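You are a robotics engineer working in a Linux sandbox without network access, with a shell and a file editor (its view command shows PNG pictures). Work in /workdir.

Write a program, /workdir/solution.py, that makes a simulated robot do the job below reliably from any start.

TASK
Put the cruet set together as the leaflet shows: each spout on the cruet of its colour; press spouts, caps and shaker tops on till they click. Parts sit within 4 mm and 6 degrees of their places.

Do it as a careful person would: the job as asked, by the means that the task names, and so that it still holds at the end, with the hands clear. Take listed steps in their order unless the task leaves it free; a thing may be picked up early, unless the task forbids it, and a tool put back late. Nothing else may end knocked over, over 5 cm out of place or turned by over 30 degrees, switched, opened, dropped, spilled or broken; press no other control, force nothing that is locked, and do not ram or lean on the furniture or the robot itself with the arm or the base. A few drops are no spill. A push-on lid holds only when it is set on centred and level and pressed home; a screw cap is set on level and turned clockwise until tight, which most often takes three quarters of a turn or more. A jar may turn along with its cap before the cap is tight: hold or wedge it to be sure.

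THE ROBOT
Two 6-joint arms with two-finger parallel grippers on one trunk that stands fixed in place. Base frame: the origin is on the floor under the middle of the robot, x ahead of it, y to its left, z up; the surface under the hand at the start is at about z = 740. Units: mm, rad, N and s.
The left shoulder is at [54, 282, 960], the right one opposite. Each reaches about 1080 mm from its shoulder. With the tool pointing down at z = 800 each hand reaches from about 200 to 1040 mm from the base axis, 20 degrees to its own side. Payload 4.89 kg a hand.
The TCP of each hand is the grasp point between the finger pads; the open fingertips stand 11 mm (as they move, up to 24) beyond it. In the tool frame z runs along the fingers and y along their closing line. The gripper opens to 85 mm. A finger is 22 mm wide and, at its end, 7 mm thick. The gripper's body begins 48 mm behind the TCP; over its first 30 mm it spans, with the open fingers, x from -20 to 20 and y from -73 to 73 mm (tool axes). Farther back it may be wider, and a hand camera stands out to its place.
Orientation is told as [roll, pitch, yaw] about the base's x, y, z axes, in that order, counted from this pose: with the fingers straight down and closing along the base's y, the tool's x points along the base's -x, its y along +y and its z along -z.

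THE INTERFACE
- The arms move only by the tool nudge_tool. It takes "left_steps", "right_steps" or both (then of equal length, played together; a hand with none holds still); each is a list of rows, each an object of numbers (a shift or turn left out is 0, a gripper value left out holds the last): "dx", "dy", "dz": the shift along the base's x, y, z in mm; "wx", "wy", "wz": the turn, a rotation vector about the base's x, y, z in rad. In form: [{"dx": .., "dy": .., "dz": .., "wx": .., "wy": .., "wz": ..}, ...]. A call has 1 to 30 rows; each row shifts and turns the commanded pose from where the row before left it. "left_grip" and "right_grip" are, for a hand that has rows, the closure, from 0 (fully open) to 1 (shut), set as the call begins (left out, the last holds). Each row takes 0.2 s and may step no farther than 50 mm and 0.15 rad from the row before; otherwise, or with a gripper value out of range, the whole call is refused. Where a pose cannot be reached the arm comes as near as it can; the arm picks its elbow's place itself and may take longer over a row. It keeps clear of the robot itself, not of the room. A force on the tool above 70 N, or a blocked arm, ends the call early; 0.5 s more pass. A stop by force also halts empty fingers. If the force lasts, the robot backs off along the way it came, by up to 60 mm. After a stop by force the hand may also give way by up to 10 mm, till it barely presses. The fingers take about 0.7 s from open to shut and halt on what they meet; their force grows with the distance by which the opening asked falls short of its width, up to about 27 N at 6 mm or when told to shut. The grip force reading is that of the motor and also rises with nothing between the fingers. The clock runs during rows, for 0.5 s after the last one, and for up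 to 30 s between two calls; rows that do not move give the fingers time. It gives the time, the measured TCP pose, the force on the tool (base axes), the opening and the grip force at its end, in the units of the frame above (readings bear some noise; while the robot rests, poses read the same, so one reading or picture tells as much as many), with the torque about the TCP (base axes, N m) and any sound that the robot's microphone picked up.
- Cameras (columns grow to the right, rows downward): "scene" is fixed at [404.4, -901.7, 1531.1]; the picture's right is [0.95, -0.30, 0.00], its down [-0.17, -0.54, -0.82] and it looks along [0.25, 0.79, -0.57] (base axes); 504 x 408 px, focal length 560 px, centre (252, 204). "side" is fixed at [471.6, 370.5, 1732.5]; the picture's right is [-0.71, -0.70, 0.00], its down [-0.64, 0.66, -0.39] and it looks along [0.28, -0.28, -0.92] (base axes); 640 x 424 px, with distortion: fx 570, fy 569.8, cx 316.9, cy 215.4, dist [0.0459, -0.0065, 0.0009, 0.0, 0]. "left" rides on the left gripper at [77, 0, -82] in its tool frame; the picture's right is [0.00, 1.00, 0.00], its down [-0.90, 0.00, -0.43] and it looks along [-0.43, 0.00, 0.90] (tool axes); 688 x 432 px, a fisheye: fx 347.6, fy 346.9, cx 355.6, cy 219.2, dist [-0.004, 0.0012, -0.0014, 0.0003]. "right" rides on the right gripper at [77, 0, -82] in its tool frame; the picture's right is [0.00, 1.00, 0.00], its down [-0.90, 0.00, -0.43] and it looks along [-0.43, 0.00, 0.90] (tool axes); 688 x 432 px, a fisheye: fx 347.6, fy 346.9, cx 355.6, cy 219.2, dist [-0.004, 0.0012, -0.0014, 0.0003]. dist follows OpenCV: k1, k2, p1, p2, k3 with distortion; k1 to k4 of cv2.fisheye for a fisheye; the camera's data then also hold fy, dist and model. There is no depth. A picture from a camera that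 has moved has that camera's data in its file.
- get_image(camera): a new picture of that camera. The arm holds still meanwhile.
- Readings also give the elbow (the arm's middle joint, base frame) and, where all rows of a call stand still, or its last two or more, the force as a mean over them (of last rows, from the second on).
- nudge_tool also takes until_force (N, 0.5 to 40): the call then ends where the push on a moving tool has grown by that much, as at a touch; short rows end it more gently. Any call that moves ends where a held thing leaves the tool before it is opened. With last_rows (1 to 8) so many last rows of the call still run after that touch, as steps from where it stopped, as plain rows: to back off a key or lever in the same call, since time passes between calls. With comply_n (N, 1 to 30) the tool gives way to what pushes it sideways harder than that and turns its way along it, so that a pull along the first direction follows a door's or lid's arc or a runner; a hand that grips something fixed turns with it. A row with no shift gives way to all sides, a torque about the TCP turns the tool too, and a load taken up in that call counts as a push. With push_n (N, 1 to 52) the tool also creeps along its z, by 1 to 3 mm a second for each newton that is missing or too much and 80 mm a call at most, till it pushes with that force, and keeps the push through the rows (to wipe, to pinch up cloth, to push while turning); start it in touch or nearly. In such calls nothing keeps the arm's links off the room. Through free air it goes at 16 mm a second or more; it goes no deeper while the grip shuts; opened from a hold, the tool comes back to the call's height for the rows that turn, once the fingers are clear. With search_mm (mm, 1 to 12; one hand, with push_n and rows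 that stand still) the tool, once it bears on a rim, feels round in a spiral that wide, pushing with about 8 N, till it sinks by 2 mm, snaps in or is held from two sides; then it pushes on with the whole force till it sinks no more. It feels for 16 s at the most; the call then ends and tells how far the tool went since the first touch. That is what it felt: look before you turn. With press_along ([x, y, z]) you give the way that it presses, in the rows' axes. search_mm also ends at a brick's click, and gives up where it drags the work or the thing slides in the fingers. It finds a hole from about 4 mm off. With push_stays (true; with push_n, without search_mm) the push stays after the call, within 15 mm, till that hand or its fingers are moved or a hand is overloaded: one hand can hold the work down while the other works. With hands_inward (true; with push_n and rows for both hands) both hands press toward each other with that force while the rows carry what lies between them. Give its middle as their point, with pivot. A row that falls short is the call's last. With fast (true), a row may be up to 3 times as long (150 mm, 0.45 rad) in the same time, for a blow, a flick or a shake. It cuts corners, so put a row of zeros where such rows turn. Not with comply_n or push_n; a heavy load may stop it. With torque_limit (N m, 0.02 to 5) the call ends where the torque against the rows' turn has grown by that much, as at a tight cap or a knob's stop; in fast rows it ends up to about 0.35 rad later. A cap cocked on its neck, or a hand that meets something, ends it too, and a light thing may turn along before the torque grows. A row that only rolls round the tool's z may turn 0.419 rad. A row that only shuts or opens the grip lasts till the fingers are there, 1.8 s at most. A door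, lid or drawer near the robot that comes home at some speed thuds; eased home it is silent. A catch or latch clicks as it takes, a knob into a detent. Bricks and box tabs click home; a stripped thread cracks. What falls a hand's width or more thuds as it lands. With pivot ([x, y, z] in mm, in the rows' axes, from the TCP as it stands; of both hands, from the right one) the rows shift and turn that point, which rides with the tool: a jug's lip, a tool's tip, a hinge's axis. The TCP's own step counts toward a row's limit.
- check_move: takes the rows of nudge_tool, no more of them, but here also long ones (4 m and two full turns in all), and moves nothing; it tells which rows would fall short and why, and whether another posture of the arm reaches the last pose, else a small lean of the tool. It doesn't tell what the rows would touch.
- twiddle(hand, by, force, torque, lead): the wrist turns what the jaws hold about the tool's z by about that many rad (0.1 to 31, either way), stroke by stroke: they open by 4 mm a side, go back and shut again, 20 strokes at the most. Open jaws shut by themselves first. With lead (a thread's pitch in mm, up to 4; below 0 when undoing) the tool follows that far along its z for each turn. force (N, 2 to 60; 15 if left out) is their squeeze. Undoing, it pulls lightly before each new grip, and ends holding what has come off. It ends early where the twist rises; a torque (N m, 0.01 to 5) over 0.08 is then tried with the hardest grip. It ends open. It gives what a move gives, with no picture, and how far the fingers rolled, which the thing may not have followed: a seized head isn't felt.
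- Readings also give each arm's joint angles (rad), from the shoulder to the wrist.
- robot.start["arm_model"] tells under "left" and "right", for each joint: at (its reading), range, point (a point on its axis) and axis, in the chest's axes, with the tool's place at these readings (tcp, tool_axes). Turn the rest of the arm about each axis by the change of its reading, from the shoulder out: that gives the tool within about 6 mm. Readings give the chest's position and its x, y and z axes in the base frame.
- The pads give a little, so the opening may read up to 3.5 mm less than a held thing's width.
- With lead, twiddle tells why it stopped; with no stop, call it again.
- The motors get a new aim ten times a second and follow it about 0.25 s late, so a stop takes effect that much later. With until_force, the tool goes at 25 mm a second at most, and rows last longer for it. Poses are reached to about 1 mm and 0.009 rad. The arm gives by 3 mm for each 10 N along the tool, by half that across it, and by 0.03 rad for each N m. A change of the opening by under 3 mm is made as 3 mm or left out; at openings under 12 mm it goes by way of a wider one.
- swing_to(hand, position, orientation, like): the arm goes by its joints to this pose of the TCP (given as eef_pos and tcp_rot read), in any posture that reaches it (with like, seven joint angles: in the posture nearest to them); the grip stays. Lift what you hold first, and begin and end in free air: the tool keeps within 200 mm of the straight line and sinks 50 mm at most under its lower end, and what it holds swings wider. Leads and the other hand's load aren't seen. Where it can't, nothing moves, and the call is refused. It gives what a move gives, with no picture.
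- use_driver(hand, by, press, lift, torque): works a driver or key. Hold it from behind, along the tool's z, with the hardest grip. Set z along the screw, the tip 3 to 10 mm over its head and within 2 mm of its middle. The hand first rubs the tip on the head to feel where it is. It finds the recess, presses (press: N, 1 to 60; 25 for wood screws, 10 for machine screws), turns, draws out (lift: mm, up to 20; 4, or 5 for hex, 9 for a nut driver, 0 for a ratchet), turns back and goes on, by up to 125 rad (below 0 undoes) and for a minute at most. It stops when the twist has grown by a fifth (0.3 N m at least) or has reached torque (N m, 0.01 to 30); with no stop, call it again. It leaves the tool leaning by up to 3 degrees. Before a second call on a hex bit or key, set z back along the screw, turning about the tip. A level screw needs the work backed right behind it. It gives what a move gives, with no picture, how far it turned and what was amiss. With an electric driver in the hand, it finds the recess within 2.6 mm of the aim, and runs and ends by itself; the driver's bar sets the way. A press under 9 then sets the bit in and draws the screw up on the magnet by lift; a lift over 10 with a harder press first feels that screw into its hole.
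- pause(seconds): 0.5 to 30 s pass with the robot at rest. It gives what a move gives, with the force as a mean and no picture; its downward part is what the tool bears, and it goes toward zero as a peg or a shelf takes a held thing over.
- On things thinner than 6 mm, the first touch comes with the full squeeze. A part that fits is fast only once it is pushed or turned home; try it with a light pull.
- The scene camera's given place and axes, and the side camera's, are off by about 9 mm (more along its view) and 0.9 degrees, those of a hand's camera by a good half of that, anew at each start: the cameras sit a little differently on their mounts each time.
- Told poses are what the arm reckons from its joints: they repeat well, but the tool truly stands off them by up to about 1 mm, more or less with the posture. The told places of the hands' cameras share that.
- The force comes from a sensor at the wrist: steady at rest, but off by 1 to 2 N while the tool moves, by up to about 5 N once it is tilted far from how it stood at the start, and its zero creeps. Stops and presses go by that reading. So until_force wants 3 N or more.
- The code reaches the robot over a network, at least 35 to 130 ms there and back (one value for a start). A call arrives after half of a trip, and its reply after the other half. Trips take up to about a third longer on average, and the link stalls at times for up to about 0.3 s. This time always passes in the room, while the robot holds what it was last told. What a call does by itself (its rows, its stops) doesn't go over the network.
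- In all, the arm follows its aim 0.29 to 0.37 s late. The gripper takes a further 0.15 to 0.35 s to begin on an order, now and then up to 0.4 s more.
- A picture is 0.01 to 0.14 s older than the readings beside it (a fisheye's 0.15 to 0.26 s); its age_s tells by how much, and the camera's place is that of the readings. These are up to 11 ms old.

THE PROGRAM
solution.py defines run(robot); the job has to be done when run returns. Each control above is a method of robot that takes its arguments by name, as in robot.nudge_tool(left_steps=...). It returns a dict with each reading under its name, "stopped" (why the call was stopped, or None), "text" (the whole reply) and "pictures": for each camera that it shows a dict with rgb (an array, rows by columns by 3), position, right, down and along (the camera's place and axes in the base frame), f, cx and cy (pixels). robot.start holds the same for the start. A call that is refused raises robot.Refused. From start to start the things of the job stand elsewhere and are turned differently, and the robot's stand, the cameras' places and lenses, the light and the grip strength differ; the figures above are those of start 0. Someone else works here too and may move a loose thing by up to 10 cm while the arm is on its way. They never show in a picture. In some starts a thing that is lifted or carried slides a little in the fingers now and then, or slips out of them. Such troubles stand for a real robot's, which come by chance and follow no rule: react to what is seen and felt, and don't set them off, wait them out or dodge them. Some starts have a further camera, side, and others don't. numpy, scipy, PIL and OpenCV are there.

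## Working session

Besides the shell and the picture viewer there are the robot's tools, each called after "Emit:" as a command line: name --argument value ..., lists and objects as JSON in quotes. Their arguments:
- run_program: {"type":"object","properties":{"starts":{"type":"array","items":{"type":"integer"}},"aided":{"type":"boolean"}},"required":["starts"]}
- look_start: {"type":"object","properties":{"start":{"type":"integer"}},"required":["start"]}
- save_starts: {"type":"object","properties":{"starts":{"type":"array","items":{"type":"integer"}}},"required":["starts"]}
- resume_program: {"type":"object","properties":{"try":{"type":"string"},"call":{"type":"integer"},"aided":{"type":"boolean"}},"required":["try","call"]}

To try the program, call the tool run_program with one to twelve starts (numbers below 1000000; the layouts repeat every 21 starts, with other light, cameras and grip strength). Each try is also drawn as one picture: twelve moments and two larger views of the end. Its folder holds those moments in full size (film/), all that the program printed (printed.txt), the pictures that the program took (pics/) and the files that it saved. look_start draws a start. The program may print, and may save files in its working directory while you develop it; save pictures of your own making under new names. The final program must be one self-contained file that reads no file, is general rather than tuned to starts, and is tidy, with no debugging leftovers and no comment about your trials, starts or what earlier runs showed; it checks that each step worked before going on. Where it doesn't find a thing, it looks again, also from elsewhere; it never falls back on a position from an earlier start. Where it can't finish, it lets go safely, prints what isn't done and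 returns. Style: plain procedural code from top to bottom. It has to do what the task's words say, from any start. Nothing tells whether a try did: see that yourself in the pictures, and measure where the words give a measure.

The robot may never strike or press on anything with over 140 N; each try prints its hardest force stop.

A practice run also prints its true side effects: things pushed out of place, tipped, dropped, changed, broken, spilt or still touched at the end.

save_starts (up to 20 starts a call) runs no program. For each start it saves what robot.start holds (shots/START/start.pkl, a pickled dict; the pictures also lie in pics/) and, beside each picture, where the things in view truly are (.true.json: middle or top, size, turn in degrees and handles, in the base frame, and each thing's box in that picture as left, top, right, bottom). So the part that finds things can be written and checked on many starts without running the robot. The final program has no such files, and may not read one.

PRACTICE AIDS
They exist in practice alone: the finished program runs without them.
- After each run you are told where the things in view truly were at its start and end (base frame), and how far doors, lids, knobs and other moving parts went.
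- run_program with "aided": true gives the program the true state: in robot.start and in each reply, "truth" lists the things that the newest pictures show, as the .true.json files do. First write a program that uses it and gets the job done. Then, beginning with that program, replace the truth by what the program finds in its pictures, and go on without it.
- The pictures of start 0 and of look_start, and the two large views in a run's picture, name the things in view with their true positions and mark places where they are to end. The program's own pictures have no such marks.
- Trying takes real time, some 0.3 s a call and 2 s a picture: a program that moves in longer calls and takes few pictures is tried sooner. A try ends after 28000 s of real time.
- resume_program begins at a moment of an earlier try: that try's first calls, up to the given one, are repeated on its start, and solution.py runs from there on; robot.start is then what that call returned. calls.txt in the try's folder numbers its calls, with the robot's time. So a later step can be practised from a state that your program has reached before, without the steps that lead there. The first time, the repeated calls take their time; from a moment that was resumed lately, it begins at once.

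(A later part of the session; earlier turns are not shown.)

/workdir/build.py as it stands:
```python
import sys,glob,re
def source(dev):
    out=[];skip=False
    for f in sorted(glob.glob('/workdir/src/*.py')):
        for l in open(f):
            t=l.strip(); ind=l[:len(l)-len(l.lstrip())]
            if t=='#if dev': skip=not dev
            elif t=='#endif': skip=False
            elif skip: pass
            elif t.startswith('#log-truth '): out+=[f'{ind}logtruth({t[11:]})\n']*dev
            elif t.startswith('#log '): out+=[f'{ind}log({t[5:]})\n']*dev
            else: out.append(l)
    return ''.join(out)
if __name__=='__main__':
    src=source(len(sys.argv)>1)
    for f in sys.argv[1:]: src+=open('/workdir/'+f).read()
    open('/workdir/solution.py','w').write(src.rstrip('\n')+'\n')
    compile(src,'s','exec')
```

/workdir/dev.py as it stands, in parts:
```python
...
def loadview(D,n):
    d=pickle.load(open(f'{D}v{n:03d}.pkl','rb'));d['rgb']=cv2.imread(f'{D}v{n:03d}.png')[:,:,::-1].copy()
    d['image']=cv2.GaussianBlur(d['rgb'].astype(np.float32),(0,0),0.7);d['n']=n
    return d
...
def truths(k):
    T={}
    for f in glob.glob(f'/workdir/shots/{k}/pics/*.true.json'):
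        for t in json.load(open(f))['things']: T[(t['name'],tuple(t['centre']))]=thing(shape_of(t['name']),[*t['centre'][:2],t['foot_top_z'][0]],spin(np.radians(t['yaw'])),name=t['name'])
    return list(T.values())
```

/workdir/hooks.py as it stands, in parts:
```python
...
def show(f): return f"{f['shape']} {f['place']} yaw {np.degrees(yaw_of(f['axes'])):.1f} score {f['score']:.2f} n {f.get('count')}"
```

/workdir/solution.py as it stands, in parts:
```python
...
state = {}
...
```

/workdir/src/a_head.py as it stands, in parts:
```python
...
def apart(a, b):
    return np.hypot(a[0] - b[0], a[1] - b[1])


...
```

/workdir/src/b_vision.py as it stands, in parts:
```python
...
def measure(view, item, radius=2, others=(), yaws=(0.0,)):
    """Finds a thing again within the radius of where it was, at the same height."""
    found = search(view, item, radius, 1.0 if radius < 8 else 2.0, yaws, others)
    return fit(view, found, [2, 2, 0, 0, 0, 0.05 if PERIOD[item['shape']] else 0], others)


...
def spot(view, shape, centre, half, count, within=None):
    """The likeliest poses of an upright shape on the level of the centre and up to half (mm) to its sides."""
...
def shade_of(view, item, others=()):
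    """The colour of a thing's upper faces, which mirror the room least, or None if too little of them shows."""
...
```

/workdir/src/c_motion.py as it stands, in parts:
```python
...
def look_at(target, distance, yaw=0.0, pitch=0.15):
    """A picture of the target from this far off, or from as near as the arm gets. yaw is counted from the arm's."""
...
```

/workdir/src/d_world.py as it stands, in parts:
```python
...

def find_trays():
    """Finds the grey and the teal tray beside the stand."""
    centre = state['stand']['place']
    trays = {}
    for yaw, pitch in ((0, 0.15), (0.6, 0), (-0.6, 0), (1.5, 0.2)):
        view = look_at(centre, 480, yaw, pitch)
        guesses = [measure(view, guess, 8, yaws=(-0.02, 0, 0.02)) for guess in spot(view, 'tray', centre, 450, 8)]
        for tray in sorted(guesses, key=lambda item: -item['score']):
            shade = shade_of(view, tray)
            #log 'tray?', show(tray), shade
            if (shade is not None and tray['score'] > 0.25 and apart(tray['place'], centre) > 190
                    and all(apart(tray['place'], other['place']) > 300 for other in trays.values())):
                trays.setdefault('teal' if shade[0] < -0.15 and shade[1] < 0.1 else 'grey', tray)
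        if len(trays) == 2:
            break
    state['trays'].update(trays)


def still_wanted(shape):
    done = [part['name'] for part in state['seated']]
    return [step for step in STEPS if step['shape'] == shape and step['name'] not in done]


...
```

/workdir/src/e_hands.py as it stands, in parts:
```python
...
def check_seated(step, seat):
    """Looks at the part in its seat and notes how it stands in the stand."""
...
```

```bash
cd /workdir && cat src/e_hands.py dev.py; cat /tmp/t.py; nproc; free -g
```

```text
# ---------------------------------------------------------------- taking hold

def hand_points(opening):
    """Points on the fingers, the gripper's body and the camera, in the tool frame."""
    boxes = [(box, 5) for box in hand_boxes(opening)[::3]] + [(box, 9) for box in hand_boxes(opening)]
    boxes += [((-40, 40, -45, 45, -160, -78), 20), ((-20, 20, -45, 45, -78, -48), 14), ((55, 105, -24, 24, -120, -70), 12)]
    grids = [np.meshgrid(*[np.linspace(a, b, int((b - a) / step) + 2) for a, b in np.reshape(box, (3, 2))])
             for box, step in boxes]
    return np.vstack([np.reshape(grid, (3, -1)).T for grid in grids])


def room_for(points, place, axes, others):
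    """How far these points of the hand stay from other things, and those behind the fingers from the table."""
    world = place + points @ axes.T
    gaps = [distance_to(other, world).min() for other in others
            if other['shape'] != 'tray' and apart(other['place'], place) < radius_of(other['shape']) + 170]
    above = world[world[:, 2] > state['stand']['place'][2] + 7]
    gaps += [distance_to(other, above).min() + 1 for other in others if other['shape'] == 'tray']
    return min(gaps + [world[points[:, 2] < -20, 2].min() - TRAY_FLOOR - 8])


def grasp_place(part, axes, along=0.0):
    """Where the TCP has to be to hold an upright part with the tool at these axes."""
    height, width = GRIPS[part['shape']][:2]
    tips = part['place'] + along * part['axes'][:, 0] + (height + 11 * abs(axes[2, 0])) * UP
    return tips - fingertip(width) * axes[:, 2]


def seat_for(step, support, yaw=0.0):
    return thing(step['shape'], support['place'] + support['axes'] @ step['foot'],
                 support['axes'] @ spin(step.get('yaw', 0.0) + yaw))


def support_of(step):
    return state['stand'] if step['on'] == 'stand' else next(part for part in seated() if part['name'] == step['on'])


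def plan_grasp(part, step):
    """Chooses a hold that suits both the part's place and its seat. None if the arm does not reach them."""
    shape, support = part['shape'], support_of(step)
    yaws = np.arange(0, 2 * np.pi - 0.01, np.pi if shape in ('short', 'long') else np.pi / 12)
    turns = np.arange(0, 2 * np.pi - 0.01, PERIOD[shape] or np.pi / 12)
    now = posture(state['place'], state['axes'])[1]

    def poses(item, pitch, along, rise):
        result = {}
        for k, yaw in enumerate(yaws):
            axes = item['axes'] @ tool_axes(yaw, pitch)
            place = grasp_place(item, axes, along)
            if reachable(place, axes) and reachable(place + rise * UP, axes, 808):
                result[k] = place, axes, posture(place, axes)[1]
        return result

    plans = []
    for pitch in (0, 0.15, 0.3, 0.45) + ((-0.15, -0.3) if len(yaws) > 2 else ()):
        for along in (0, 54, -54) if shape == 'long' else [0]:
            takes = poses(part, pitch, along, 50)
            puts = {}
            for turned in turns:
                if PERIOD[shape] or not puts:
                    puts[turned] = poses(seat_for(step, support, turned), pitch, along, 60)
                for k, take in takes.items():
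                    put = puts[turned].get(k) if PERIOD[shape] else puts[0].get((k + round(turned * 12 / np.pi)) % 24)
                    if put:
                        cost = (4 * abs(pitch) - 1.5 * min(pitch, 0) + abs(along) / 50 + 0.25 * abs(take[2] - now)
                                + 0.4 * abs(put[2] - take[2]) + 0.1 * abs(put[2]))
                        plans.append((cost, dict(yaw=yaws[k], pitch=pitch, along=along, turn=turned), take, put))
    wide, narrow = hand_points(GRIPS[shape][2]), hand_points(GRIPS[shape][1] + 8)
    rooms, best = {}, (np.inf, None)
    for cost, plan, take, put in sorted(plans, key=lambda plan: plan[0]):
        if cost > best[0]:
            break
        for pose, points, others in ((take, wide, known(part)), (put, narrow, known(support if shape in LIDS else part))):
            if id(pose) not in rooms:
                rooms[id(pose)] = room_for(points, *pose[:2], others)
            cost += max(0, 5 - rooms[id(pose)]) ** 2 / 6
        if cost < best[0]:
            best = cost, dict(plan, room=min(rooms[id(take)], rooms[id(put)]))
    #log 'PLAN', step['name'], len(plans), best
    return best[1]


def holding(shape):
    return abs(opening() - GRIPS[shape][1]) < 4


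def forget(part):
    state['loose'] = [other for other in state['loose'] if other is not part]
    state['last seen'] = part['place']


def pick_up(part, plan):
    """Goes over the part, measures it there and takes it. Tells whether it is held."""
    shape = part['shape']
    height, width, wide, _ = GRIPS[shape]
    down = height_of(shape) - height
    axes = part['axes'] @ tool_axes(plan['yaw'], plan['pitch'])
    hover = grasp_place(part, axes, plan['along']) + (down + 22) * UP
    forget(part)
    if not travel(hover, axes, clear_height(), still=3, **grip(wide)):
        return False
    view = look()
    found = measure(view, part, 5, known(), (-0.06, -0.03, 0, 0.03, 0.06) if PERIOD[shape] else [0])
    #log 'PICK', show(found), found['place'] - part['place']
    if found['score'] < 0.18:
        return False
    axes = found['axes'] @ tool_axes(plan['yaw'], plan['pitch'])
    place = grasp_place(found, axes, plan['along'])
    if move((place + (down + 8) * UP, axes), (place, axes), step=8, still=1, until_force=8):
        set_opening(0)
        if holding(shape):
            offset = axes.T @ (found['place'] - measured_pose()[0]) * [1, 0, 1]
            state['held'] = dict(found, place=offset, axes=axes.T @ found['axes'], turn=plan['turn'])
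            shift(14 * UP, step=7)
            return True
        set_opening(wide)
    shift(50 * UP)
    return False


def in_hand(view):
    """A list of what the fingers hold, in the base frame."""
    held = state['held']
    return [dict(held, place=view['tcp'] + view['tool'] @ held['place'], axes=view['tool'] @ held['axes'],
                 pivot=view['tcp'] + 14 * view['tool'][:, 2])] if held else []


def measure_held(view):
    """Measures how the part sits between the pads, which can let it slide along and turn about their closing line."""
    expected, tool = in_hand(view)[0], view['tool']
    found = fit(view, expected, [0.6, 0.3, 0, 0, 0, 0], frame=tool)
    best = found
    for tilt in np.arange(-0.3, 0.31, 0.06):
        rotation = turn(tilt * tool[:, 1])
        guess = dict(expected, place=expected['pivot'] + rotation @ (expected['place'] - expected['pivot']),
                     axes=rotation @ expected['axes'])
        shifts = np.array([[x, 0, z] for x in np.arange(-9, 9.1, 0.75) for z in range(-6, 13, 2)]) @ tool.T
        points, ways = outline(view, guess, step=2.5)
        if len(points) >= 12:
            by = shifts[edge_score(view, guess, points, ways, shifts).argmax()]
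            guess = fit(view, dict(guess, place=guess['place'] + by), [1, 0.3, 1.5, 0, 0.03, 0], frame=tool)
            best = max(best, guess, key=lambda item: item['score'])
    #log 'HELD', '%.2f n %d' % (found['score'], found['count']), tool.T @ (found['place'] - expected['place']), 'free %.2f' % best['score'], tool.T @ (best['place'] - expected['place']), np.degrees(Rotation.from_matrix(tool.T @ best['axes'] @ state['held']['axes'].T).as_rotvec()[1]).round(1)
    if best['score'] > 1.15 * found['score'] + 0.05:
        found = best
    if found['score'] > 0.12:
        state['held'].update(place=tool.T @ (found['place'] - view['tcp']), axes=tool.T @ found['axes'])


def tool_for(seat):
    """The tool's pose that brings the held part to this pose."""
    axes = seat['axes'] @ state['held']['axes'].T
    return seat['place'] - axes @ state['held']['place'], axes


def lost():
    """Tells whether the part has left the fingers, and notes where."""
    if state['held'] and not holding(state['held']['shape']):
        #log 'LOST', state['held']['shape'], state['place']
        state['held'], state['last seen'] = None, at_height(state['place'], TABLE)
    return not state['held']


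def let_go():
    """Opens the fingers a little and lifts them clear."""
    shape = state['held']['shape']
    set_opening(GRIPS[shape][1] + 8)
    state['held'] = None
    move((state['place'] + 12 * UP, state['axes']), (drawn_in(state['place'] + 48 * UP, state['axes']), state['axes']),
         step=20, still=3)


# ---------------------------------------------------------------- putting parts in

def clicked():
    return any(line.startswith('heard') and ('snap' in line or 'click' in line)
               for line in state['reply']['text'].split('\n'))


def aim_at_seat(step):
    """Hovers by the seat with the part, and measures the part and what is to carry it. Gives the seat, or None."""
    shape, depth = step['shape'], GRIPS[step['shape']][3]
    for _ in range(3):
        place, axes = tool_for(seat_for(step, support_of(step), state['held']['turn']))
        hover = at_height(place, max(place[2] + depth + 12, clear_height() - 6 * (shape in LIDS) - 45 * (shape not in LIDS)))
        if shape in LIDS:
            hover -= at_height(axes[:, 0], 0) * (SOLIDS[shape][0][2] + 12)
        height = clear_height() if apart(state['place'], hover) > 45 else hover[2]
        travel(drawn_in(hover, axes), axes, height, still=3)
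        if lost():
            return None
        view = look()
        measure_held(view)
        if shape in LIDS:
            support = support_of(step)
            found = measure(view, support, 3, known(support) + in_hand(view))
            #log 'SUPPORT', show(found), found['place'] - support['place']
            if found['score'] > 0.15:
                return seat_for(step, found, state['held']['turn'])
        if follow_stand(view, in_hand(view)) and shape not in LIDS and np.allclose(view['tcp'], reading('eef_pos'), atol=2):
            return seat_for(step, state['stand'], state['held']['turn'])
    return None


def put_in(step):
    """Brings the held part to its seat and lowers it, lightly, till it goes in. A lid is then pressed till it clicks."""
    shape, depth = step['shape'], GRIPS[step['shape']][3]
    spacing = 0.7 if shape in ('short', 'long') else 1.2
    for aside in ((0, 0), (0, 0), (0, 1), (0, -1), (1, 0), (-1, 0), (1, 1), (-1, -1), (1, -1), (-1, 1)):
        seat = aim_at_seat(step)
        if seat is None:
            return None
        place, axes = tool_for(seat)
        place = place + spacing * seat['axes'] @ [*aside, 0]
        over = at_height(place, state['place'][2])
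        move(*[(over, axes)] * (shape in LIDS), (place + (depth + 7) * UP, axes), (place + (depth + 3) * UP, axes), step=15, still=2)
        shift(-(depth + 7) * UP, step=3.5, until_force=4)
        if lost():
            return None
        short = reading('eef_pos')[2] - place[2]
        #log 'TOUCH', step['name'], round(short, 1), reading('eef_pos') - place
        if shape in LIDS:
            shift(-32 * UP, step=2.2, until_force=33)
            #log 'PRESS', clicked(), reading('eef_pos') - place
            if clicked() or reading('eef_pos')[2] - place[2] < 2:
                return seat
        elif short < 3:
            return seat
        move((at_height(state['place'], place[2] + depth + 10), axes), step=12)
    return None


def check_seated(step, seat):
    """Looks at the part in its seat and notes how it stands in the stand."""
    view = look()
    follow_stand(view, [seat])
    stand = state['stand']
    others = known() if step['shape'] not in ('short', 'long') else []
    found = measure(view, seat, 2, others)
    free = fit(view, found, [1, 1, 3, 0, 0, 0], others)
    #log 'RESULT', step['name'], show(found), found['place'] - seat['place'], 'free', free['place'] - seat['place'], round(free['score'], 2)
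    if found['score'] < 0.15:
        return False
    state['seated'].append(thing(step['shape'], (found['place'] - stand['place']) @ stand['axes'],
                                 stand['axes'].T @ found['axes'], name=step['name']))
    return True


# ---------------------------------------------------------------- the grey tray

def slide_tray(distance):
    """Pinches the grey tray by its near rim and slides it toward the robot, or back. Tells whether it did."""
    tray = state['trays']['grey']
    back = tray['axes'][:, 1] * np.sign(tray['axes'][:, 1] @ (tray['place'] - state['shoulder']))
    rim = tray['place'] - 148 * back + 7 * UP
    axes = min((tool_axes(np.arctan2(back[1], back[0]) + side * np.pi / 2) for side in (1, -1)),
               key=lambda axes: abs(posture(rim, axes)[1]))
    place = rim + fingertip(4) * UP
    travel(place + 22 * UP, axes, clear_height(), **grip(22))
    pinched = move((place, axes), step=8, until_force=5)
    if pinched:
        set_opening(0)
        pinched = 2 < opening() < 7
        if pinched:
            start = state['place']
            shift(-distance * back, step=10, still=1)
            by = at_height(state['place'] - start, 0)
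            for item in [part for part in state['loose'] if tray_under(part['place']) is tray] + [tray]:
                item['place'] = item['place'] + by
            state['slid'] -= by @ back
        set_opening(20)
    shift(40 * UP)
    return pinched


def bring_within_reach():
    """Slides the grey tray nearer if the arm cannot take all dividers from it."""
    tray = state['trays'].get('grey')
    jobs = [(part, still_wanted(part['shape'])[0]) for part in state['loose']
            if part['shape'] in ('short', 'long') and tray and tray_under(part['place']) is tray]
    for distance in range(0, 130, 20):
        back = tray['axes'][:, 1] * np.sign(tray['axes'][:, 1] @ (tray['place'] - state['shoulder']))
        if all(plan_grasp(dict(part, place=part['place'] - distance * back), step) for part, step in jobs):
            break
    #log 'SLIDE', distance
    if distance:
        slide_tray(distance + 5)


# ---------------------------------------------------------------- the job

def do_step(step):
    for _ in range(5):
        part = loose_part(step)
        if part is None:
            return False
        plan = plan_grasp(part, step)
        if plan is None:
            return False
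        if not pick_up(part, plan):
            continue
        seat = put_in(step)
        if seat is None:
            if state['held']:
                return False
            continue
        let_go()
        if check_seated(step, seat):
            return True
        #if dev
        stand = state['stand']; state['seated'].append(thing(step['shape'], (seat['place'] - stand['place']) @ stand['axes'], stand['axes'].T @ seat['axes'], name=step['name'])); return True
        #endif
    return False


def run(robot):
    state.update(robot=robot, reply=robot.start, mount=np.zeros(6), held=None, stand=None, trays={}, loose=[],
                 seated=[], slid=0.0)
    take_hand('right')
    move((np.array([330.0, -420.0, 1150.0]), tool_axes(0)))
    take_hand('left')
    if not find_stand(robot):
        print('Nothing is done: the stand was not found.')
        return
    find_trays()
    for name, shapes in (('teal', ('bottle', 'spout')), ('grey', ('long', 'short', 'top', 'cap'))):
        if name in state['trays']:
            survey(state['trays'][name]['place'], shapes)
    bring_within_reach()
    for step in STEPS:
        #log '=====', step['name']
        if not do_step(step):
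            print('Not done from here on:', step['name'])
            break
        #log-truth step
        if step['shape'] == 'long' and state['slid'] > 20:
            slide_tray(-state['slid'])
    look_at(state['stand']['place'] + 80 * UP, 260)
import glob,pickle,json,os,numpy as np,cv2
from build import source as _src
def source(): return _src(True)
def log(*a): print(*a)
G={'__name__':'sol'}
G['log']=lambda *a: VERB[0] and print(*a)
VERB=[True]
G['show']=lambda f: f"{f['shape']} {f['place']} yaw {np.degrees(G['yaw_of'](f['axes'])):.1f} score {f['score']:.2f} n {f.get('count')}"
exec(compile(source(),'sol','exec'),G)
globals().update({k:v for k,v in G.items() if not k.startswith('__')})
state['mount']=np.zeros(6)
def oldview(f):
    p=pickle.load(open(f,'rb'));l=p['last']
    return make_view({k:v for k,v in p.items() if k not in('last','reply')},l['left_eef_pos'],l['left_gripper_width'])
def draw(view,things,scale=2,mask=False,crop=None):
    im=cv2.resize(view['rgb'],None,fx=scale,fy=scale,interpolation=cv2.INTER_CUBIC)
    if mask:
        m=cv2.resize(clear_mask(view),None,fx=scale,fy=scale)>.5
        cs,_=cv2.findContours(m.astype(np.uint8),cv2.RETR_LIST,cv2.CHAIN_APPROX_NONE);cv2.drawContours(im,cs,-1,(0,255,0),1)
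    for t in things:
        pts,_=outline(view,t,t.get('others',()))
        for u in project(view,t['place']+pts@t['axes'].T): cv2.circle(im,tuple(np.round(((u+.5)*scale-.5)*16).astype(int)),14,(255,0,255),-1,cv2.LINE_AA,4)
    if crop is not None:
        c=np.round(project(view,crop[0])*scale).astype(int);h=crop[1]*scale
        im=cv2.getRectSubPix(im,(2*h,2*h),(float(c[0]),float(c[1])))
    return im
def sheet(ims,cols,out='/workdir/v/a.png'):
    h=max(i.shape[0] for i in ims);w=max(i.shape[1] for i in ims)
    W=np.zeros((h*((len(ims)+cols-1)//cols),w*cols,3),np.uint8)
    for k,i in enumerate(ims): W[k//cols*h:k//cols*h+i.shape[0],k%cols*w:k%cols*w+i.shape[1]]=i
    cv2.imwrite(out,W[:,:,::-1])
def lastrun(start=None): return sorted(glob.glob('/workdir/runs/*_start'+('*' if start is None else str(start))))[-1]+'/'
def loadview(D,n):
    d=pickle.load(open(f'{D}v{n:03d}.pkl','rb'));d['rgb']=cv2.imread(f'{D}v{n:03d}.png')[:,:,::-1].copy()
    d['image']=cv2.GaussianBlur(d['rgb'].astype(np.float32),(0,0),0.7);d['n']=n
    return d
np.set_printoptions(precision=2,suppress=True,linewidth=170)

def shot(k,cam):
    s=pickle.load(open(f'/workdir/shots/{k}/start.pkl','rb'))
    return make_view(s['pictures'][cam],s[cam+'_eef_pos'],85.2)
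SH={'stand':'stand','short':'short','long':'long','spout cap':'cap','spout':'spout','cruet':'bottle','shaker':'bottle'}
def shape_of(name): return [v for k,v in SH.items() if k in name][0]
def truths(k):
    T={}
    for f in glob.glob(f'/workdir/shots/{k}/pics/*.true.json'):
        for t in json.load(open(f))['things']: T[(t['name'],tuple(t['centre']))]=thing(shape_of(t['name']),[*t['centre'][:2],t['foot_top_z'][0]],spin(np.radians(t['yaw'])),name=t['name'])
    return list(T.values())
import sys,time; sys.path.insert(0,'/workdir')
from dev import *
for k in (1,5,6,11,13):
    D=f'/workdir/runs/008_start{k}/'; T=truths(k); st=[t for t in T if t['shape']=='stand'][0]
    state.update(stand=st,trays={},loose=[],seated=[],held=None,hand='left',shoulder=np.array([60.,420,960]),place=np.array([700.,200,900]),axes=tool_axes(0),slid=0)
    q=[7,10,11,8,9]
    G['look_at']=lambda *a,**k: loadview(D,q.pop(0))
    VERB[0]=False; t0=time.time()
    find_trays()
    for name, shapes in (('teal', ('bottle', 'spout')), ('grey', ('long', 'short', 'top', 'cap'))): survey(state['trays'][name]['place'], shapes)
    print(k,'%.1fs'%(time.time()-t0),[(p['shape'],p['colour'],round(p['score'],2),int(min([apart(t['place'],p['place']) for t in T if t['shape']==p['shape']]+[99]))) for p in state['loose']])
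    G['slide_tray']=lambda d:[print('slide',d),[p.update(place=p['place']-d*state['trays']['grey']['axes'][:,1]*np.sign(state['trays']['grey']['axes'][0,1])) for p in state['loose'] if p['shape'] in('short','long')]]
    t0=time.time(); bring_within_reach(); out=[]
    for step in STEPS:
        p=loose_part(step); pl=plan_grasp(p,step); forget(p); state.pop('last seen')
        s=seat_for(step,support_of(step)); state['seated'].append(thing(s['shape'],(s['place']-st['place'])@st['axes'],st['axes'].T@s['axes'],name=step['name']))
        out.append(pl and (pl['pitch'],pl['along'],round(float(pl['room']),1)))
    print('   %.1fs'%(time.time()-t0),out)
2
               total        used        free      shared  buff/cache   available
Mem:               3           0           3           0           0           3
Swap:              0           0           0
```

```bash
cd /workdir && cat > /tmp/t2.py <<'EOF'
import sys,time; sys.path.insert(0,'/workdir')
from dev import *
for k in (1,4,5,6,9,10,11,12,13,15):
    D=f'/workdir/runs/008_start{k}/'; T=truths(k); st=[t for t in T if t['shape']=='stand'][0]
    view=loadview(D,7); centre=st['place']
    guesses = [measure(view, guess, 8, yaws=(-0.02, 0, 0.02)) for guess in spot(view, 'tray', centre, 450, 8)]
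    print(k,'stand',centre[:2])
    for t in sorted(guesses,key=lambda t:-t['score'])[:5]:
        near=[x['shape'] for x in T if apart(x['place'],t['place'])<170]
        print('   ',show(t),shade_of(view,t),int(apart(t['place'],centre)),len(near),set(near))
EOF
python3 /tmp/t2.py
```

```text
1 stand [443. 574.]
    tray [417.33 286.27 740.  ] yaw 95.4 score 0.31 n 457 [-0.17 -0.07 -0.1 ] 288 9 {'bottle', 'spout'}
    tray [474.78 879.77 740.  ] yaw 82.4 score 0.29 n 555 [-0.03 -0.02 -0.02] 307 6 {'cap', 'short', 'long'}
    tray [816.22 676.63 740.  ] yaw 9.5 score 0.21 n 441 [ 0.04 -0.09  0.38] 387 0 set()
    tray [565.96 299.95 740.  ] yaw 95.2 score 0.17 n 776 [ 0.25 -0.34  0.  ] 300 5 {'bottle'}
    tray [105.43 959.11 740.  ] yaw -0.1 score 0.16 n 717 [ 0.03 -0.05  0.21] 512 0 set()
4 stand [430. 514.]
    tray [455.39 823.35 740.  ] yaw 101.9 score 0.40 n 665 [-0.02  0.01  0.21] 310 6 {'cap', 'short', 'long'}
    tray [441.12 227.94 740.  ] yaw 92.3 score 0.32 n 547 [-0.19  0.    0.12] 286 9 {'bottle', 'spout'}
    tray [109.   574.14 740.  ] yaw -0.2 score 0.24 n 468 [ 0.06 -0.12 -0.35] 326 0 set()
    tray [832.25 326.44 740.  ] yaw 69.4 score 0.18 n 381 [ 0.03 -0.04  0.58] 443 0 set()
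    tray [764.99  73.   740.  ] yaw 69.3 score 0.18 n 821 [ 0.26 -0.35  0.01] 553 0 set()
5 stand [839. 172.]
    tray [1019.43  394.13  740.  ] yaw 47.5 score 0.36 n 610 [-0.09  0.08  0.49] 286 6 {'cap', 'short', 'long'}
    tray [609.     3.59 740.  ] yaw 44.9 score 0.29 n 518 [-0.3   0.05  0.05] 285 9 {'bottle', 'spout'}
    tray [613.37 487.21 740.  ] yaw 45.2 score 0.22 n 482 [ 0.01 -0.04 -0.37] 387 0 set()
    tray [767.95 244.92 740.  ] yaw 135.3 score 0.21 n 532 [ 0.13 -0.19  0.37] 101 1 {'stand'}
    tray [834.38 175.64 740.  ] yaw 133.8 score 0.19 n 544 [ 0.13 -0.21  0.16] 5 1 {'stand'}
6 stand [863.  18.]
    tray [1027.64  248.93  740.  ] yaw 42.0 score 0.41 n 549 [-0.02  0.04  0.34] 283 6 {'cap', 'short', 'long'}
    tray [ 628.42 -145.86  740.  ] yaw 45.0 score 0.33 n 696 [-0.18  0.01  0.06] 286 9 {'bottle', 'spout'}
    tray [903.13 -31.05 740.  ] yaw 132.1 score 0.24 n 635 [ 0.23 -0.27 -0.06] 63 1 {'stand'}
    tray [636.24 341.77 740.  ] yaw 135.0 score 0.22 n 500 [ 0.07 -0.04 -0.15] 395 0 set()
    tray [835.06  44.33 740.  ] yaw 132.1 score 0.19 n 683 [ 0.16 -0.2   0.14] 38 1 {'stand'}
9 stand [824. -20.]
    tray [466.94 173.01 740.  ] yaw 135.1 score 0.45 n 367 [ 0.04 -0.09 -0.25] 405 0 set()
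    tray [1021.31  247.99  740.  ] yaw 42.1 score 0.40 n 576 [ 0.01 -0.02 -0.06] 332 6 {'cap', 'short', 'long'}
    tray [ 562.48 -166.88  740.  ] yaw 49.3 score 0.37 n 695 [-0.21 -0.1   0.18] 299 9 {'bottle', 'spout'}
    tray [452.91 -73.44 740.  ] yaw 49.9 score 0.27 n 419 [-0.31 -0.03  0.33] 374 4 {'bottle', 'spout'}
    tray [584.59 290.75 740.  ] yaw 135.0 score 0.22 n 457 [ 0.04 -0.08 -0.21] 392 0 set()
10 stand [733.  73.]
    tray [991.53 244.27 740.  ] yaw 45.2 score 0.34 n 584 [ 0.02 -0.06  0.04] 310 6 {'cap', 'short', 'long'}
    tray [ 538.79 -135.35  740.  ] yaw 44.9 score 0.31 n 608 [-0.15 -0.12 -0.06] 284 9 {'bottle', 'spout'}
    tray [430.7 -31.7 740. ] yaw 46.6 score 0.23 n 379 [-0.31 -0.08  0.27] 319 3 {'spout'}
    tray [560.87 337.73 740.  ] yaw 135.9 score 0.22 n 457 [ 0.05 -0.1   0.01] 315 0 set()
    tray [ 898.89 -356.17  740.  ] yaw 22.5 score 0.21 n 364 [ 0.02 -0.05  0.38] 460 0 set()
11 stand [778. 175.]
    tray [1032.36  379.04  740.  ] yaw 47.5 score 0.37 n 575 [-0.09  0.07  0.16] 326 6 {'cap', 'short', 'long'}
    tray [601.3  -49.66 740.  ] yaw 52.4 score 0.33 n 580 [-0.24 -0.1  -0.07] 285 9 {'bottle', 'spout'}
    tray [590.68 466.59 740.  ] yaw 45.3 score 0.21 n 473 [-0.05  0.   -0.11] 346 0 set()
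    tray [1070.53 -225.95  740.  ] yaw 34.8 score 0.20 n 323 [-0.06  0.02  0.4 ] 496 0 set()
    tray [1025.96 -104.97  740.  ] yaw 137.6 score 0.17 n 567 [-0.03  0.01  0.29] 373 0 set()
12 stand [764.  96.]
    tray [993.86 278.72 740.  ] yaw 42.9 score 0.38 n 563 [0.   0.01 0.08] 293 6 {'cap', 'short', 'long'}
    tray [ 593.13 -114.16  740.  ] yaw 43.7 score 0.36 n 635 [-0.26 -0.07  0.11] 270 9 {'bottle', 'spout'}
    tray [736.06 143.17 740.  ] yaw 134.7 score 0.33 n 544 [ 0.13 -0.19  0.37] 54 1 {'stand'}
    tray [816.75  57.19 740.  ] yaw 131.5 score 0.29 n 678 [ 0.26 -0.29 -0.19] 65 1 {'stand'}
    tray [587.08 363.17 740.  ] yaw 135.5 score 0.26 n 460 [ 0.04 -0.03  0.01] 320 0 set()
13 stand [548. 509.]
    tray [513.29 821.77 740.  ] yaw 82.8 score 0.39 n 576 [ 0.03 -0.01  0.46] 314 6 {'cap', 'short', 'long'}
    tray [470.79 232.31 740.  ] yaw 87.8 score 0.31 n 495 [-0.14 -0.05 -0.02] 287 9 {'bottle', 'spout'}
    tray [160.4  906.67 740.  ] yaw 0.1 score 0.20 n 551 [ 0.09 -0.07 -0.23] 555 0 set()
    tray [508.99 560.42 740.  ] yaw 83.0 score 0.17 n 544 [ 0.18 -0.22  0.32] 64 1 {'stand'}
    tray [834.9  482.42 740.  ] yaw 0.9 score 0.17 n 510 [ 0.03 -0.06  0.52] 288 0 set()
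15 stand [787. -67.]
    tray [958.74 179.89 740.  ] yaw 23.6 score 0.32 n 583 [-0.02  0.    0.4 ] 300 6 {'cap', 'short', 'long'}
    tray [ 561.38 -208.53  740.  ] yaw 45.5 score 0.30 n 695 [-0.3  -0.01 -0.03] 266 9 {'bottle', 'spout'}
    tray [566.61 271.59 740.  ] yaw 135.3 score 0.28 n 433 [ 0.02 -0.08 -0.09] 404 0 set()
    tray [ 778.12 -156.21  740.  ] yaw 145.9 score 0.19 n 639 [ 0.21 -0.23 -0.44] 89 3 {'stand', 'bottle'}
    tray [1028.84 -246.51  740.  ] yaw 147.4 score 0.17 n 479 [ 0.01 -0.06  0.24] 301 0 set()
```

```bash
cd /workdir && python3 - <<'EOF'
import re
p='src/d_world.py'; s=open(p).read()
a=s.index('def find_trays'); b=s.index('def still_wanted')
s=s[:a]+'''def find_trays():
    """Finds the teal and the grey tray, which lie on opposite sides of the stand."""
    centre = state['stand']['place']
    trays = []
    for yaw, pitch in ((0, 0.15), (0.6, 0), (-0.6, 0), (1.5, 0.2)):
        view = look_at(centre, 480, yaw, pitch)
        guesses = [measure(view, guess, 8, yaws=(-0.02, 0, 0.02)) for guess in spot(view, 'tray', centre, 450, 8)]
        guesses = [dict(tray, shade=shade_of(view, tray)) for tray in guesses if tray['score'] > 0.22]
        trays += [tray for tray in guesses if tray['shade'] is not None and 190 < apart(tray['place'], centre) < 430]
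        #log 'trays?', [(show(tray), tray['shade']) for tray in trays]
        pairs = [(teal, grey) for teal in trays for grey in trays if teal['shade'][0] < min(-0.08, grey['shade'][0] - 0.07)
                 and apart(teal['place'], grey['place']) > 0.88 * sum(apart(t['place'], centre) for t in (teal, grey))]
        if pairs:
            teal, grey = max(pairs, key=lambda pair: pair[0]['score'] + pair[1]['score'])
            state['trays'].update(teal=teal, grey=grey)
            return


'''+s[b:]
open(p,'w').write(s)
p='src/e_hands.py'; s=open(p).read()
s=s.replace('''        if check_seated(step, seat):
            return True
''','''        if check_seated(step, seat):
            state.pop('last seen', None)
            return True
''')
s=s.replace("name=step['name'])); return True","name=step['name'])); state.pop('last seen', None); return True")
open(p,'w').write(s)
EOF
sed -i 's/for k in (1,5,6,11,13)/for k in (13,)/' /tmp/t.py && python3 /tmp/t.py && python3 build.py hooks.py
```

```text
13 7.6s [('bottle', 'red', 0.35, 0), ('bottle', 'white', 0.29, 0), ('bottle', 'blue', 0.29, 1), ('bottle', 'yellow', 0.29, 0), ('bottle', 'black', 0.28, 0), ('bottle', 'brown', 0.26, 0), ('spout', 'yellow', 0.31, 0), ('spout', 'red', 0.29, 57), ('spout', 'brown', 0.28, 0), ('long', None, 0.45, 0), ('short', None, 0.4, 0), ('short', None, 0.39, 0), ('top', None, 0.39, 99), ('top', None, 0.25, 99), ('cap', None, 0.42, 0), ('cap', None, 0.38, 0), ('cap', None, 0.38, 50), ('cap', None, 0.38, 0)]Traceback (most recent call last):
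  File "/tmp/t.py", line 15, in <module>
    p=loose_part(step); pl=plan_grasp(p,step); forget(p); state.pop('last seen')
  File "sol", line 737, in loose_part
  File "sol", line 696, in survey
  File "/tmp/t.py", line 7, in <lambda>
    G['look_at']=lambda *a,**k: loadview(D,q.pop(0))
                                           ~~~~~^^^
IndexError: pop from empty list
```

Emit:
run_program --starts '[1,6,13]' --aided true

```text
start 1: the program ran to its end; ended at 46 s after 23 calls; force stops 0; side effects: none; picture: runs/009_start1/film.png
truly, at the start (base frame, mm): marble cruet stand middle [443.0, 574.0, 763.0], turned -137.0 degrees; short divider middle [475.0, 875.0, 761.0], turned -97.0 degrees; short divider middle [529.0, 868.0, 761.0], turned -97.0 degrees; long divider middle [584.0, 861.0, 761.0], turned -97.0 degrees; brown soy cruet middle [511.0, 378.0, 788.0], turned -85.0 degrees; blue vinegar cruet middle [535.0, 311.0, 788.0], turned 102.0 degrees; yellow patis cruet middle [538.0, 211.0, 788.0], turned 121.0 degrees; red ketchup cruet middle [431.0, 371.0, 788.0], turned -85.0 degrees; square salt shaker middle [439.0, 291.0, 788.0], turned -85.0 degrees; square pepper shaker middle [409.0, 214.0, 788.0], turned 123.0 degrees; brown cruet spout middle [337.0, 253.0, 760.0], turned -85.0 degrees; white spout cap middle [378.0, 964.0, 752.0], turned -97.0 degrees; blue cruet spout middle [326.0, 368.0, 760.0], turned -85.0 degrees; white spout cap middle [371.0, 914.0, 752.0], turned -97.0 degrees; yellow cruet spout middle [342.0, 195.0, 760.0], turned -85.0 degrees; white spout cap middle [365.0, 865.0, 752.0], turned -97.0 degrees
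truly, at the end (base frame, mm): marble cruet stand middle [443.0, 574.0, 763.0], turned -137.0 degrees; short divider middle [475.0, 875.0, 761.0], turned -97.0 degrees; short divider middle [529.0, 868.0, 761.0], turned -97.0 degrees; long divider middle [584.0, 861.0, 761.0], turned -97.0 degrees; brown soy cruet middle [511.0, 378.0, 788.0], turned -85.0 degrees; blue vinegar cruet middle [535.0, 311.0, 788.0], turned 102.0 degrees; yellow patis cruet middle [538.0, 211.0, 788.0], turned 121.0 degrees; red ketchup cruet middle [431.0, 371.0, 788.0], turned -85.0 degrees; square salt shaker middle [439.0, 291.0, 788.0], turned -85.0 degrees; square pepper shaker middle [409.0, 214.0, 788.0], turned 123.0 degrees; brown cruet spout middle [337.0, 253.0, 760.0], turned -85.0 degrees; white spout cap middle [378.0, 964.0, 752.0], turned -97.0 degrees; blue cruet spout middle [326.0, 368.0, 760.0], turned -85.0 degrees; white spout cap middle [371.0, 914.0, 752.0], turned -97.0 degrees; yellow cruet spout middle [342.0, 195.0, 760.0], turned -85.0 degrees; white spout cap middle [365.0, 865.0, 752.0], turned -97.0 degrees
0.1699963309187129

start 6: the program ran to its end; ended at 43 s after 23 calls; force stops 0; side effects: none; picture: runs/009_start6/film.png
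truly, at the start (base frame, mm): marble cruet stand middle [863.0, 18.0, 763.0], turned -137.0 degrees; short divider middle [1028.0, 252.0, 761.0], turned -138.0 degrees; short divider middle [1065.0, 212.0, 761.0], turned -138.0 degrees; long divider middle [1102.0, 171.0, 761.0], turned -138.0 degrees; brown soy cruet middle [757.0, -156.0, 788.0], turned -135.0 degrees; blue vinegar cruet middle [700.0, -212.0, 788.0], turned -135.0 degrees; yellow patis cruet middle [643.0, -269.0, 788.0], turned -135.0 degrees; red ketchup cruet middle [700.0, -99.0, 788.0], turned -135.0 degrees; square salt shaker middle [626.0, -114.0, 788.0], turned 134.0 degrees; square pepper shaker middle [587.0, -212.0, 788.0], turned -135.0 degrees; brown cruet spout middle [486.0, -105.0, 760.0], turned -170.0 degrees; white spout cap middle [1011.0, 383.0, 752.0], turned -138.0 degrees; blue cruet spout middle [631.0, -20.0, 760.0], turned -135.0 degrees; white spout cap middle [974.0, 349.0, 752.0], turned -138.0 degrees; yellow cruet spout middle [571.0, -49.0, 760.0], turned -56.0 degrees; white spout cap middle [937.0, 316.0, 752.0], turned -138.0 degrees
truly, at the end (base frame, mm): marble cruet stand middle [863.0, 18.0, 763.0], turned -137.0 degrees; short divider middle [1028.0, 252.0, 761.0], turned -138.0 degrees; short divider middle [1065.0, 212.0, 761.0], turned -138.0 degrees; long divider middle [1102.0, 171.0, 761.0], turned -138.0 degrees; brown soy cruet middle [757.0, -156.0, 788.0], turned -135.0 degrees; blue vinegar cruet middle [700.0, -212.0, 788.0], turned -135.0 degrees; yellow patis cruet middle [643.0, -269.0, 788.0], turned -135.0 degrees; red ketchup cruet middle [700.0, -99.0, 788.0], turned -135.0 degrees; square salt shaker middle [626.0, -114.0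, 788.0], turned 134.0 degrees; square pepper shaker middle [587.0, -212.0, 788.0], turned -135.0 degrees; brown cruet spout middle [486.0, -105.0, 760.0], turned -170.0 degrees; white spout cap middle [1011.0, 383.0, 752.0], turned -138.0 degrees; blue cruet spout middle [631.0, -20.0, 760.0], turned -135.0 degrees; white spout cap middle [974.0, 349.0, 752.0], turned -138.0 degrees; yellow cruet spout middle [571.0, -49.0, 760.0], turned -56.0 degrees; red cruet spout middle [663.0, -168.0, 760.0], turned 128.0 degrees
0.13147113129729437

start 13: the program ran to its end; ended at 45 s after 23 calls; force stops 0; side effects: none; picture: runs/009_start13/film.png
truly, at the start (base frame, mm): marble cruet stand middle [548.0, 509.0, 763.0], turned 175.0 degrees; short divider middle [511.0, 822.0, 761.0], turned -97.0 degrees; short divider middle [566.0, 815.0, 761.0], turned -97.0 degrees; long divider middle [620.0, 808.0, 761.0], turned -97.0 degrees; brown soy cruet middle [573.0, 312.0, 788.0], turned -92.0 degrees; blue vinegar cruet middle [571.0, 232.0, 788.0], turned -92.0 degrees; yellow patis cruet middle [568.0, 152.0, 788.0], turned -92.0 degrees; red ketchup cruet middle [493.0, 314.0, 788.0], turned -92.0 degrees; square salt shaker middle [491.0, 234.0, 788.0], turned -92.0 degrees; square pepper shaker middle [498.0, 151.0, 788.0], turned -161.0 degrees; brown cruet spout middle [385.0, 209.0, 760.0], turned -92.0 degrees; white spout cap middle [414.0, 910.0, 752.0], turned -97.0 degrees; blue cruet spout middle [389.0, 325.0, 760.0], turned -92.0 degrees; white spout cap middle [407.0, 860.0, 752.0], turned -97.0 degrees; yellow cruet spout middle [365.0, 145.0, 760.0], turned 33.0 degrees; white spout cap middle [401.0, 811.0, 752.0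], turned -97.0 degrees
truly, at the end (base frame, mm): marble cruet stand middle [548.0, 509.0, 763.0], turned 175.0 degrees; short divider middle [511.0, 822.0, 761.0], turned -97.0 degrees; short divider middle [566.0, 815.0, 761.0], turned -97.0 degrees; long divider middle [620.0, 808.0, 761.0], turned -97.0 degrees; brown soy cruet middle [573.0, 312.0, 788.0], turned -92.0 degrees; blue vinegar cruet middle [571.0, 232.0, 788.0], turned -92.0 degrees; yellow patis cruet middle [568.0, 152.0, 788.0], turned -92.0 degrees; red ketchup cruet middle [493.0, 314.0, 788.0], turned -92.0 degrees; square salt shaker middle [491.0, 234.0, 788.0], turned -92.0 degrees; square pepper shaker middle [498.0, 151.0, 788.0], turned -161.0 degrees; brown cruet spout middle [385.0, 209.0, 760.0], turned -92.0 degrees; white spout cap middle [414.0, 910.0, 752.0], turned -97.0 degrees; blue cruet spout middle [389.0, 325.0, 760.0], turned -92.0 degrees; white spout cap middle [407.0, 860.0, 752.0], turned -97.0 degrees; yellow cruet spout middle [365.0, 145.0, 760.0], turned 33.0 degrees; white spout cap middle [401.0, 811.0, 752.0], turned -97.0 degrees
0.16824769172325355
```

```bash
cd /workdir; cat runs/009_start1/log.txt; ls runs/009_start1; cat runs/009_start1/printed.txt
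```

```text
  #1 t=3.1 n=12 d=[-139.1 -488.2   57.6]  p=[330.0,-419.9,1149.4] F=[-0.2,-0.4,-0.4] T=[0.05,0.0,0.02] w=85.3 
  #2 t=6.7 n=14 d=[ 254.8 -408.6   26.3]  p=[461.6,517.4,1090.8] F=[-0.2,0.8,-0.4] T=[-0.12,-0.01,0.02] w=85.3 
  #3 VIEW 1
stand [436.27 565.42 746.76] yaw 43.28 tilt 0.0 score 0.48 n 584
stand [417.93 548.08 746.96] yaw 43.31 tilt 0.0 score 0.24 n 584
stand [452.64 580.84 746.84] yaw 43.28 tilt 0.0 score 0.25 n 659
stand [724.04 609.   754.16] yaw 99.77 tilt 0.0 score 0.19 n 679
  #4 t=9.6 n=8 d=[ -21.    51.8 -174.4]  p=[440.3,569.3,917.0] F=[0.4,0.5,-0.2] T=[-0.06,0.05,0.01] w=85.3 
  #5 VIEW 2
  #6 t=14.0 n=18 d=[  2.7 -17.1 -16.7]  p=[443.5,553.0,900.2] F=[0.2,0.6,-0.2] T=[-0.07,0.04,0.0] w=85.3 
  #7 VIEW 3
  #8 t=17.6 n=14 d=[-36.    9.8  -0.1]  p=[407.7,563.5,900.0] F=[0.6,0.2,-0.2] T=[-0.02,0.09,-0.01] w=85.3 
  #9 VIEW 4
  #10 t=21.4 n=15 d=[42.2 52.3  0. ]  p=[449.7,616.2,900.3] F=[-0.5,1.0,-1.5] T=[-0.17,-0.05,0.04] w=85.3 
  #11 VIEW 5
  #12 t=24.8 n=13 d=[-25.5 -41.2  -0.1]  p=[424.3,574.8,900.0] F=[-0.1,1.3,-0.2] T=[-0.17,-0.02,0.0] w=85.3 
  #13 VIEW 6
mount [3.5  6.26 8.73] [-0.1   0.13 -0.14] stand [442.59 573.99 740.07] yaw 43.46 tilt 0.0 score 0.48 n 584 0.1699963309187129
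   TRUTH marble cruet stand [443.0, 574.0, 763.0] -137.0 tilt 0
  #14 t=30.7 n=18 d=[  6.9 -10.4 220.6]  p=[431.5,564.4,1120.4] F=[-0.1,0.2,-1.2] T=[-0.05,0.01,-0.01] w=85.3 
  #15 VIEW 7
tray [471.86 880.91 740.07] yaw 82.93 tilt 0.0 score 0.34 n 555 [95.   98.9  96.44]
tray [420.51 289.75 740.07] yaw 95.49 tilt 0.0 score 0.36 n 460 [80.93 98.63 93.3 ]
tray [104.3  957.23 740.07] yaw 0.40 tilt 0.0 score 0.27 n 720 [123.86 121.22 114.4 ]
tray [855.39 212.52 740.07] yaw 79.04 tilt 0.0 score 0.27 n 820 [121.14  91.06  60.78]
tray [451.59 500.85 740.07] yaw 133.54 tilt 0.0 score 0.19 n 544 [119.31  97.75  84.29]
tray [453.67 595.05 740.07] yaw 172.75 tilt 0.0 score 0.16 n 544 [110.91  87.73  62.08]
tray [ 84.24 646.78 740.07] yaw 90.62 tilt 0.0 score 0.28 n 470 [99.94 95.72 85.16]
tray [815.04 677.77 740.07] yaw 9.89 tilt 0.0 score 0.28 n 434 [149.52 143.22 130.78]
TRAY tray [471.86 880.91 740.07] yaw 82.93 tilt 0.0 score 0.34 n 555
  #16 t=35.0 n=11 d=[  32.7  302.7 -177.5]  p=[465.0,867.0,943.0] F=[-0.8,-0.5,-0.2] T=[0.05,-0.12,0.0] w=85.3 
  #17 VIEW 8
  #18 t=38.0 n=11 d=[-9.5 55.3 -4.3]  p=[455.2,922.0,939.2] F=[-0.1,0.5,-1.2] T=[-0.12,-0.03,0.0] w=85.3 
  #19 VIEW 9
TRAY tray [420.51 289.75 740.07] yaw 95.49 tilt 0.0 score 0.36 n 460
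  #20 t=42.6 n=19 d=[ -50.5 -632.6    4.2]  p=[403.9,289.6,943.4] F=[-0.3,0.3,-0.1] T=[-0.05,-0.03,-0.01] w=85.3 
  #21 VIEW 10
  #22 t=45.6 n=11 d=[43.7 35.5 -4.5]  p=[448.1,325.0,939.4] F=[-0.9,0.7,-1.3] T=[-0.13,-0.09,0.05] w=85.3 
  #23 VIEW 11
calls.txt
film
film.png
log.txt
pics
printed.txt
solution.py
v001.pkl
v001.png
v002.pkl
v002.png
v003.pkl
v003.png
v004.pkl
v004.png
v005.pkl
v005.png
v006.pkl
v006.png
v007.pkl
v007.png
v008.pkl
v008.png
v009.pkl
v009.png
v010.pkl
v010.png
v011.pkl
v011.png
0.1699963309187129
```

```bash
cd /workdir && python3 build.py hooks.py && grep -c "def put_in" solution.py
```

```text
1
```

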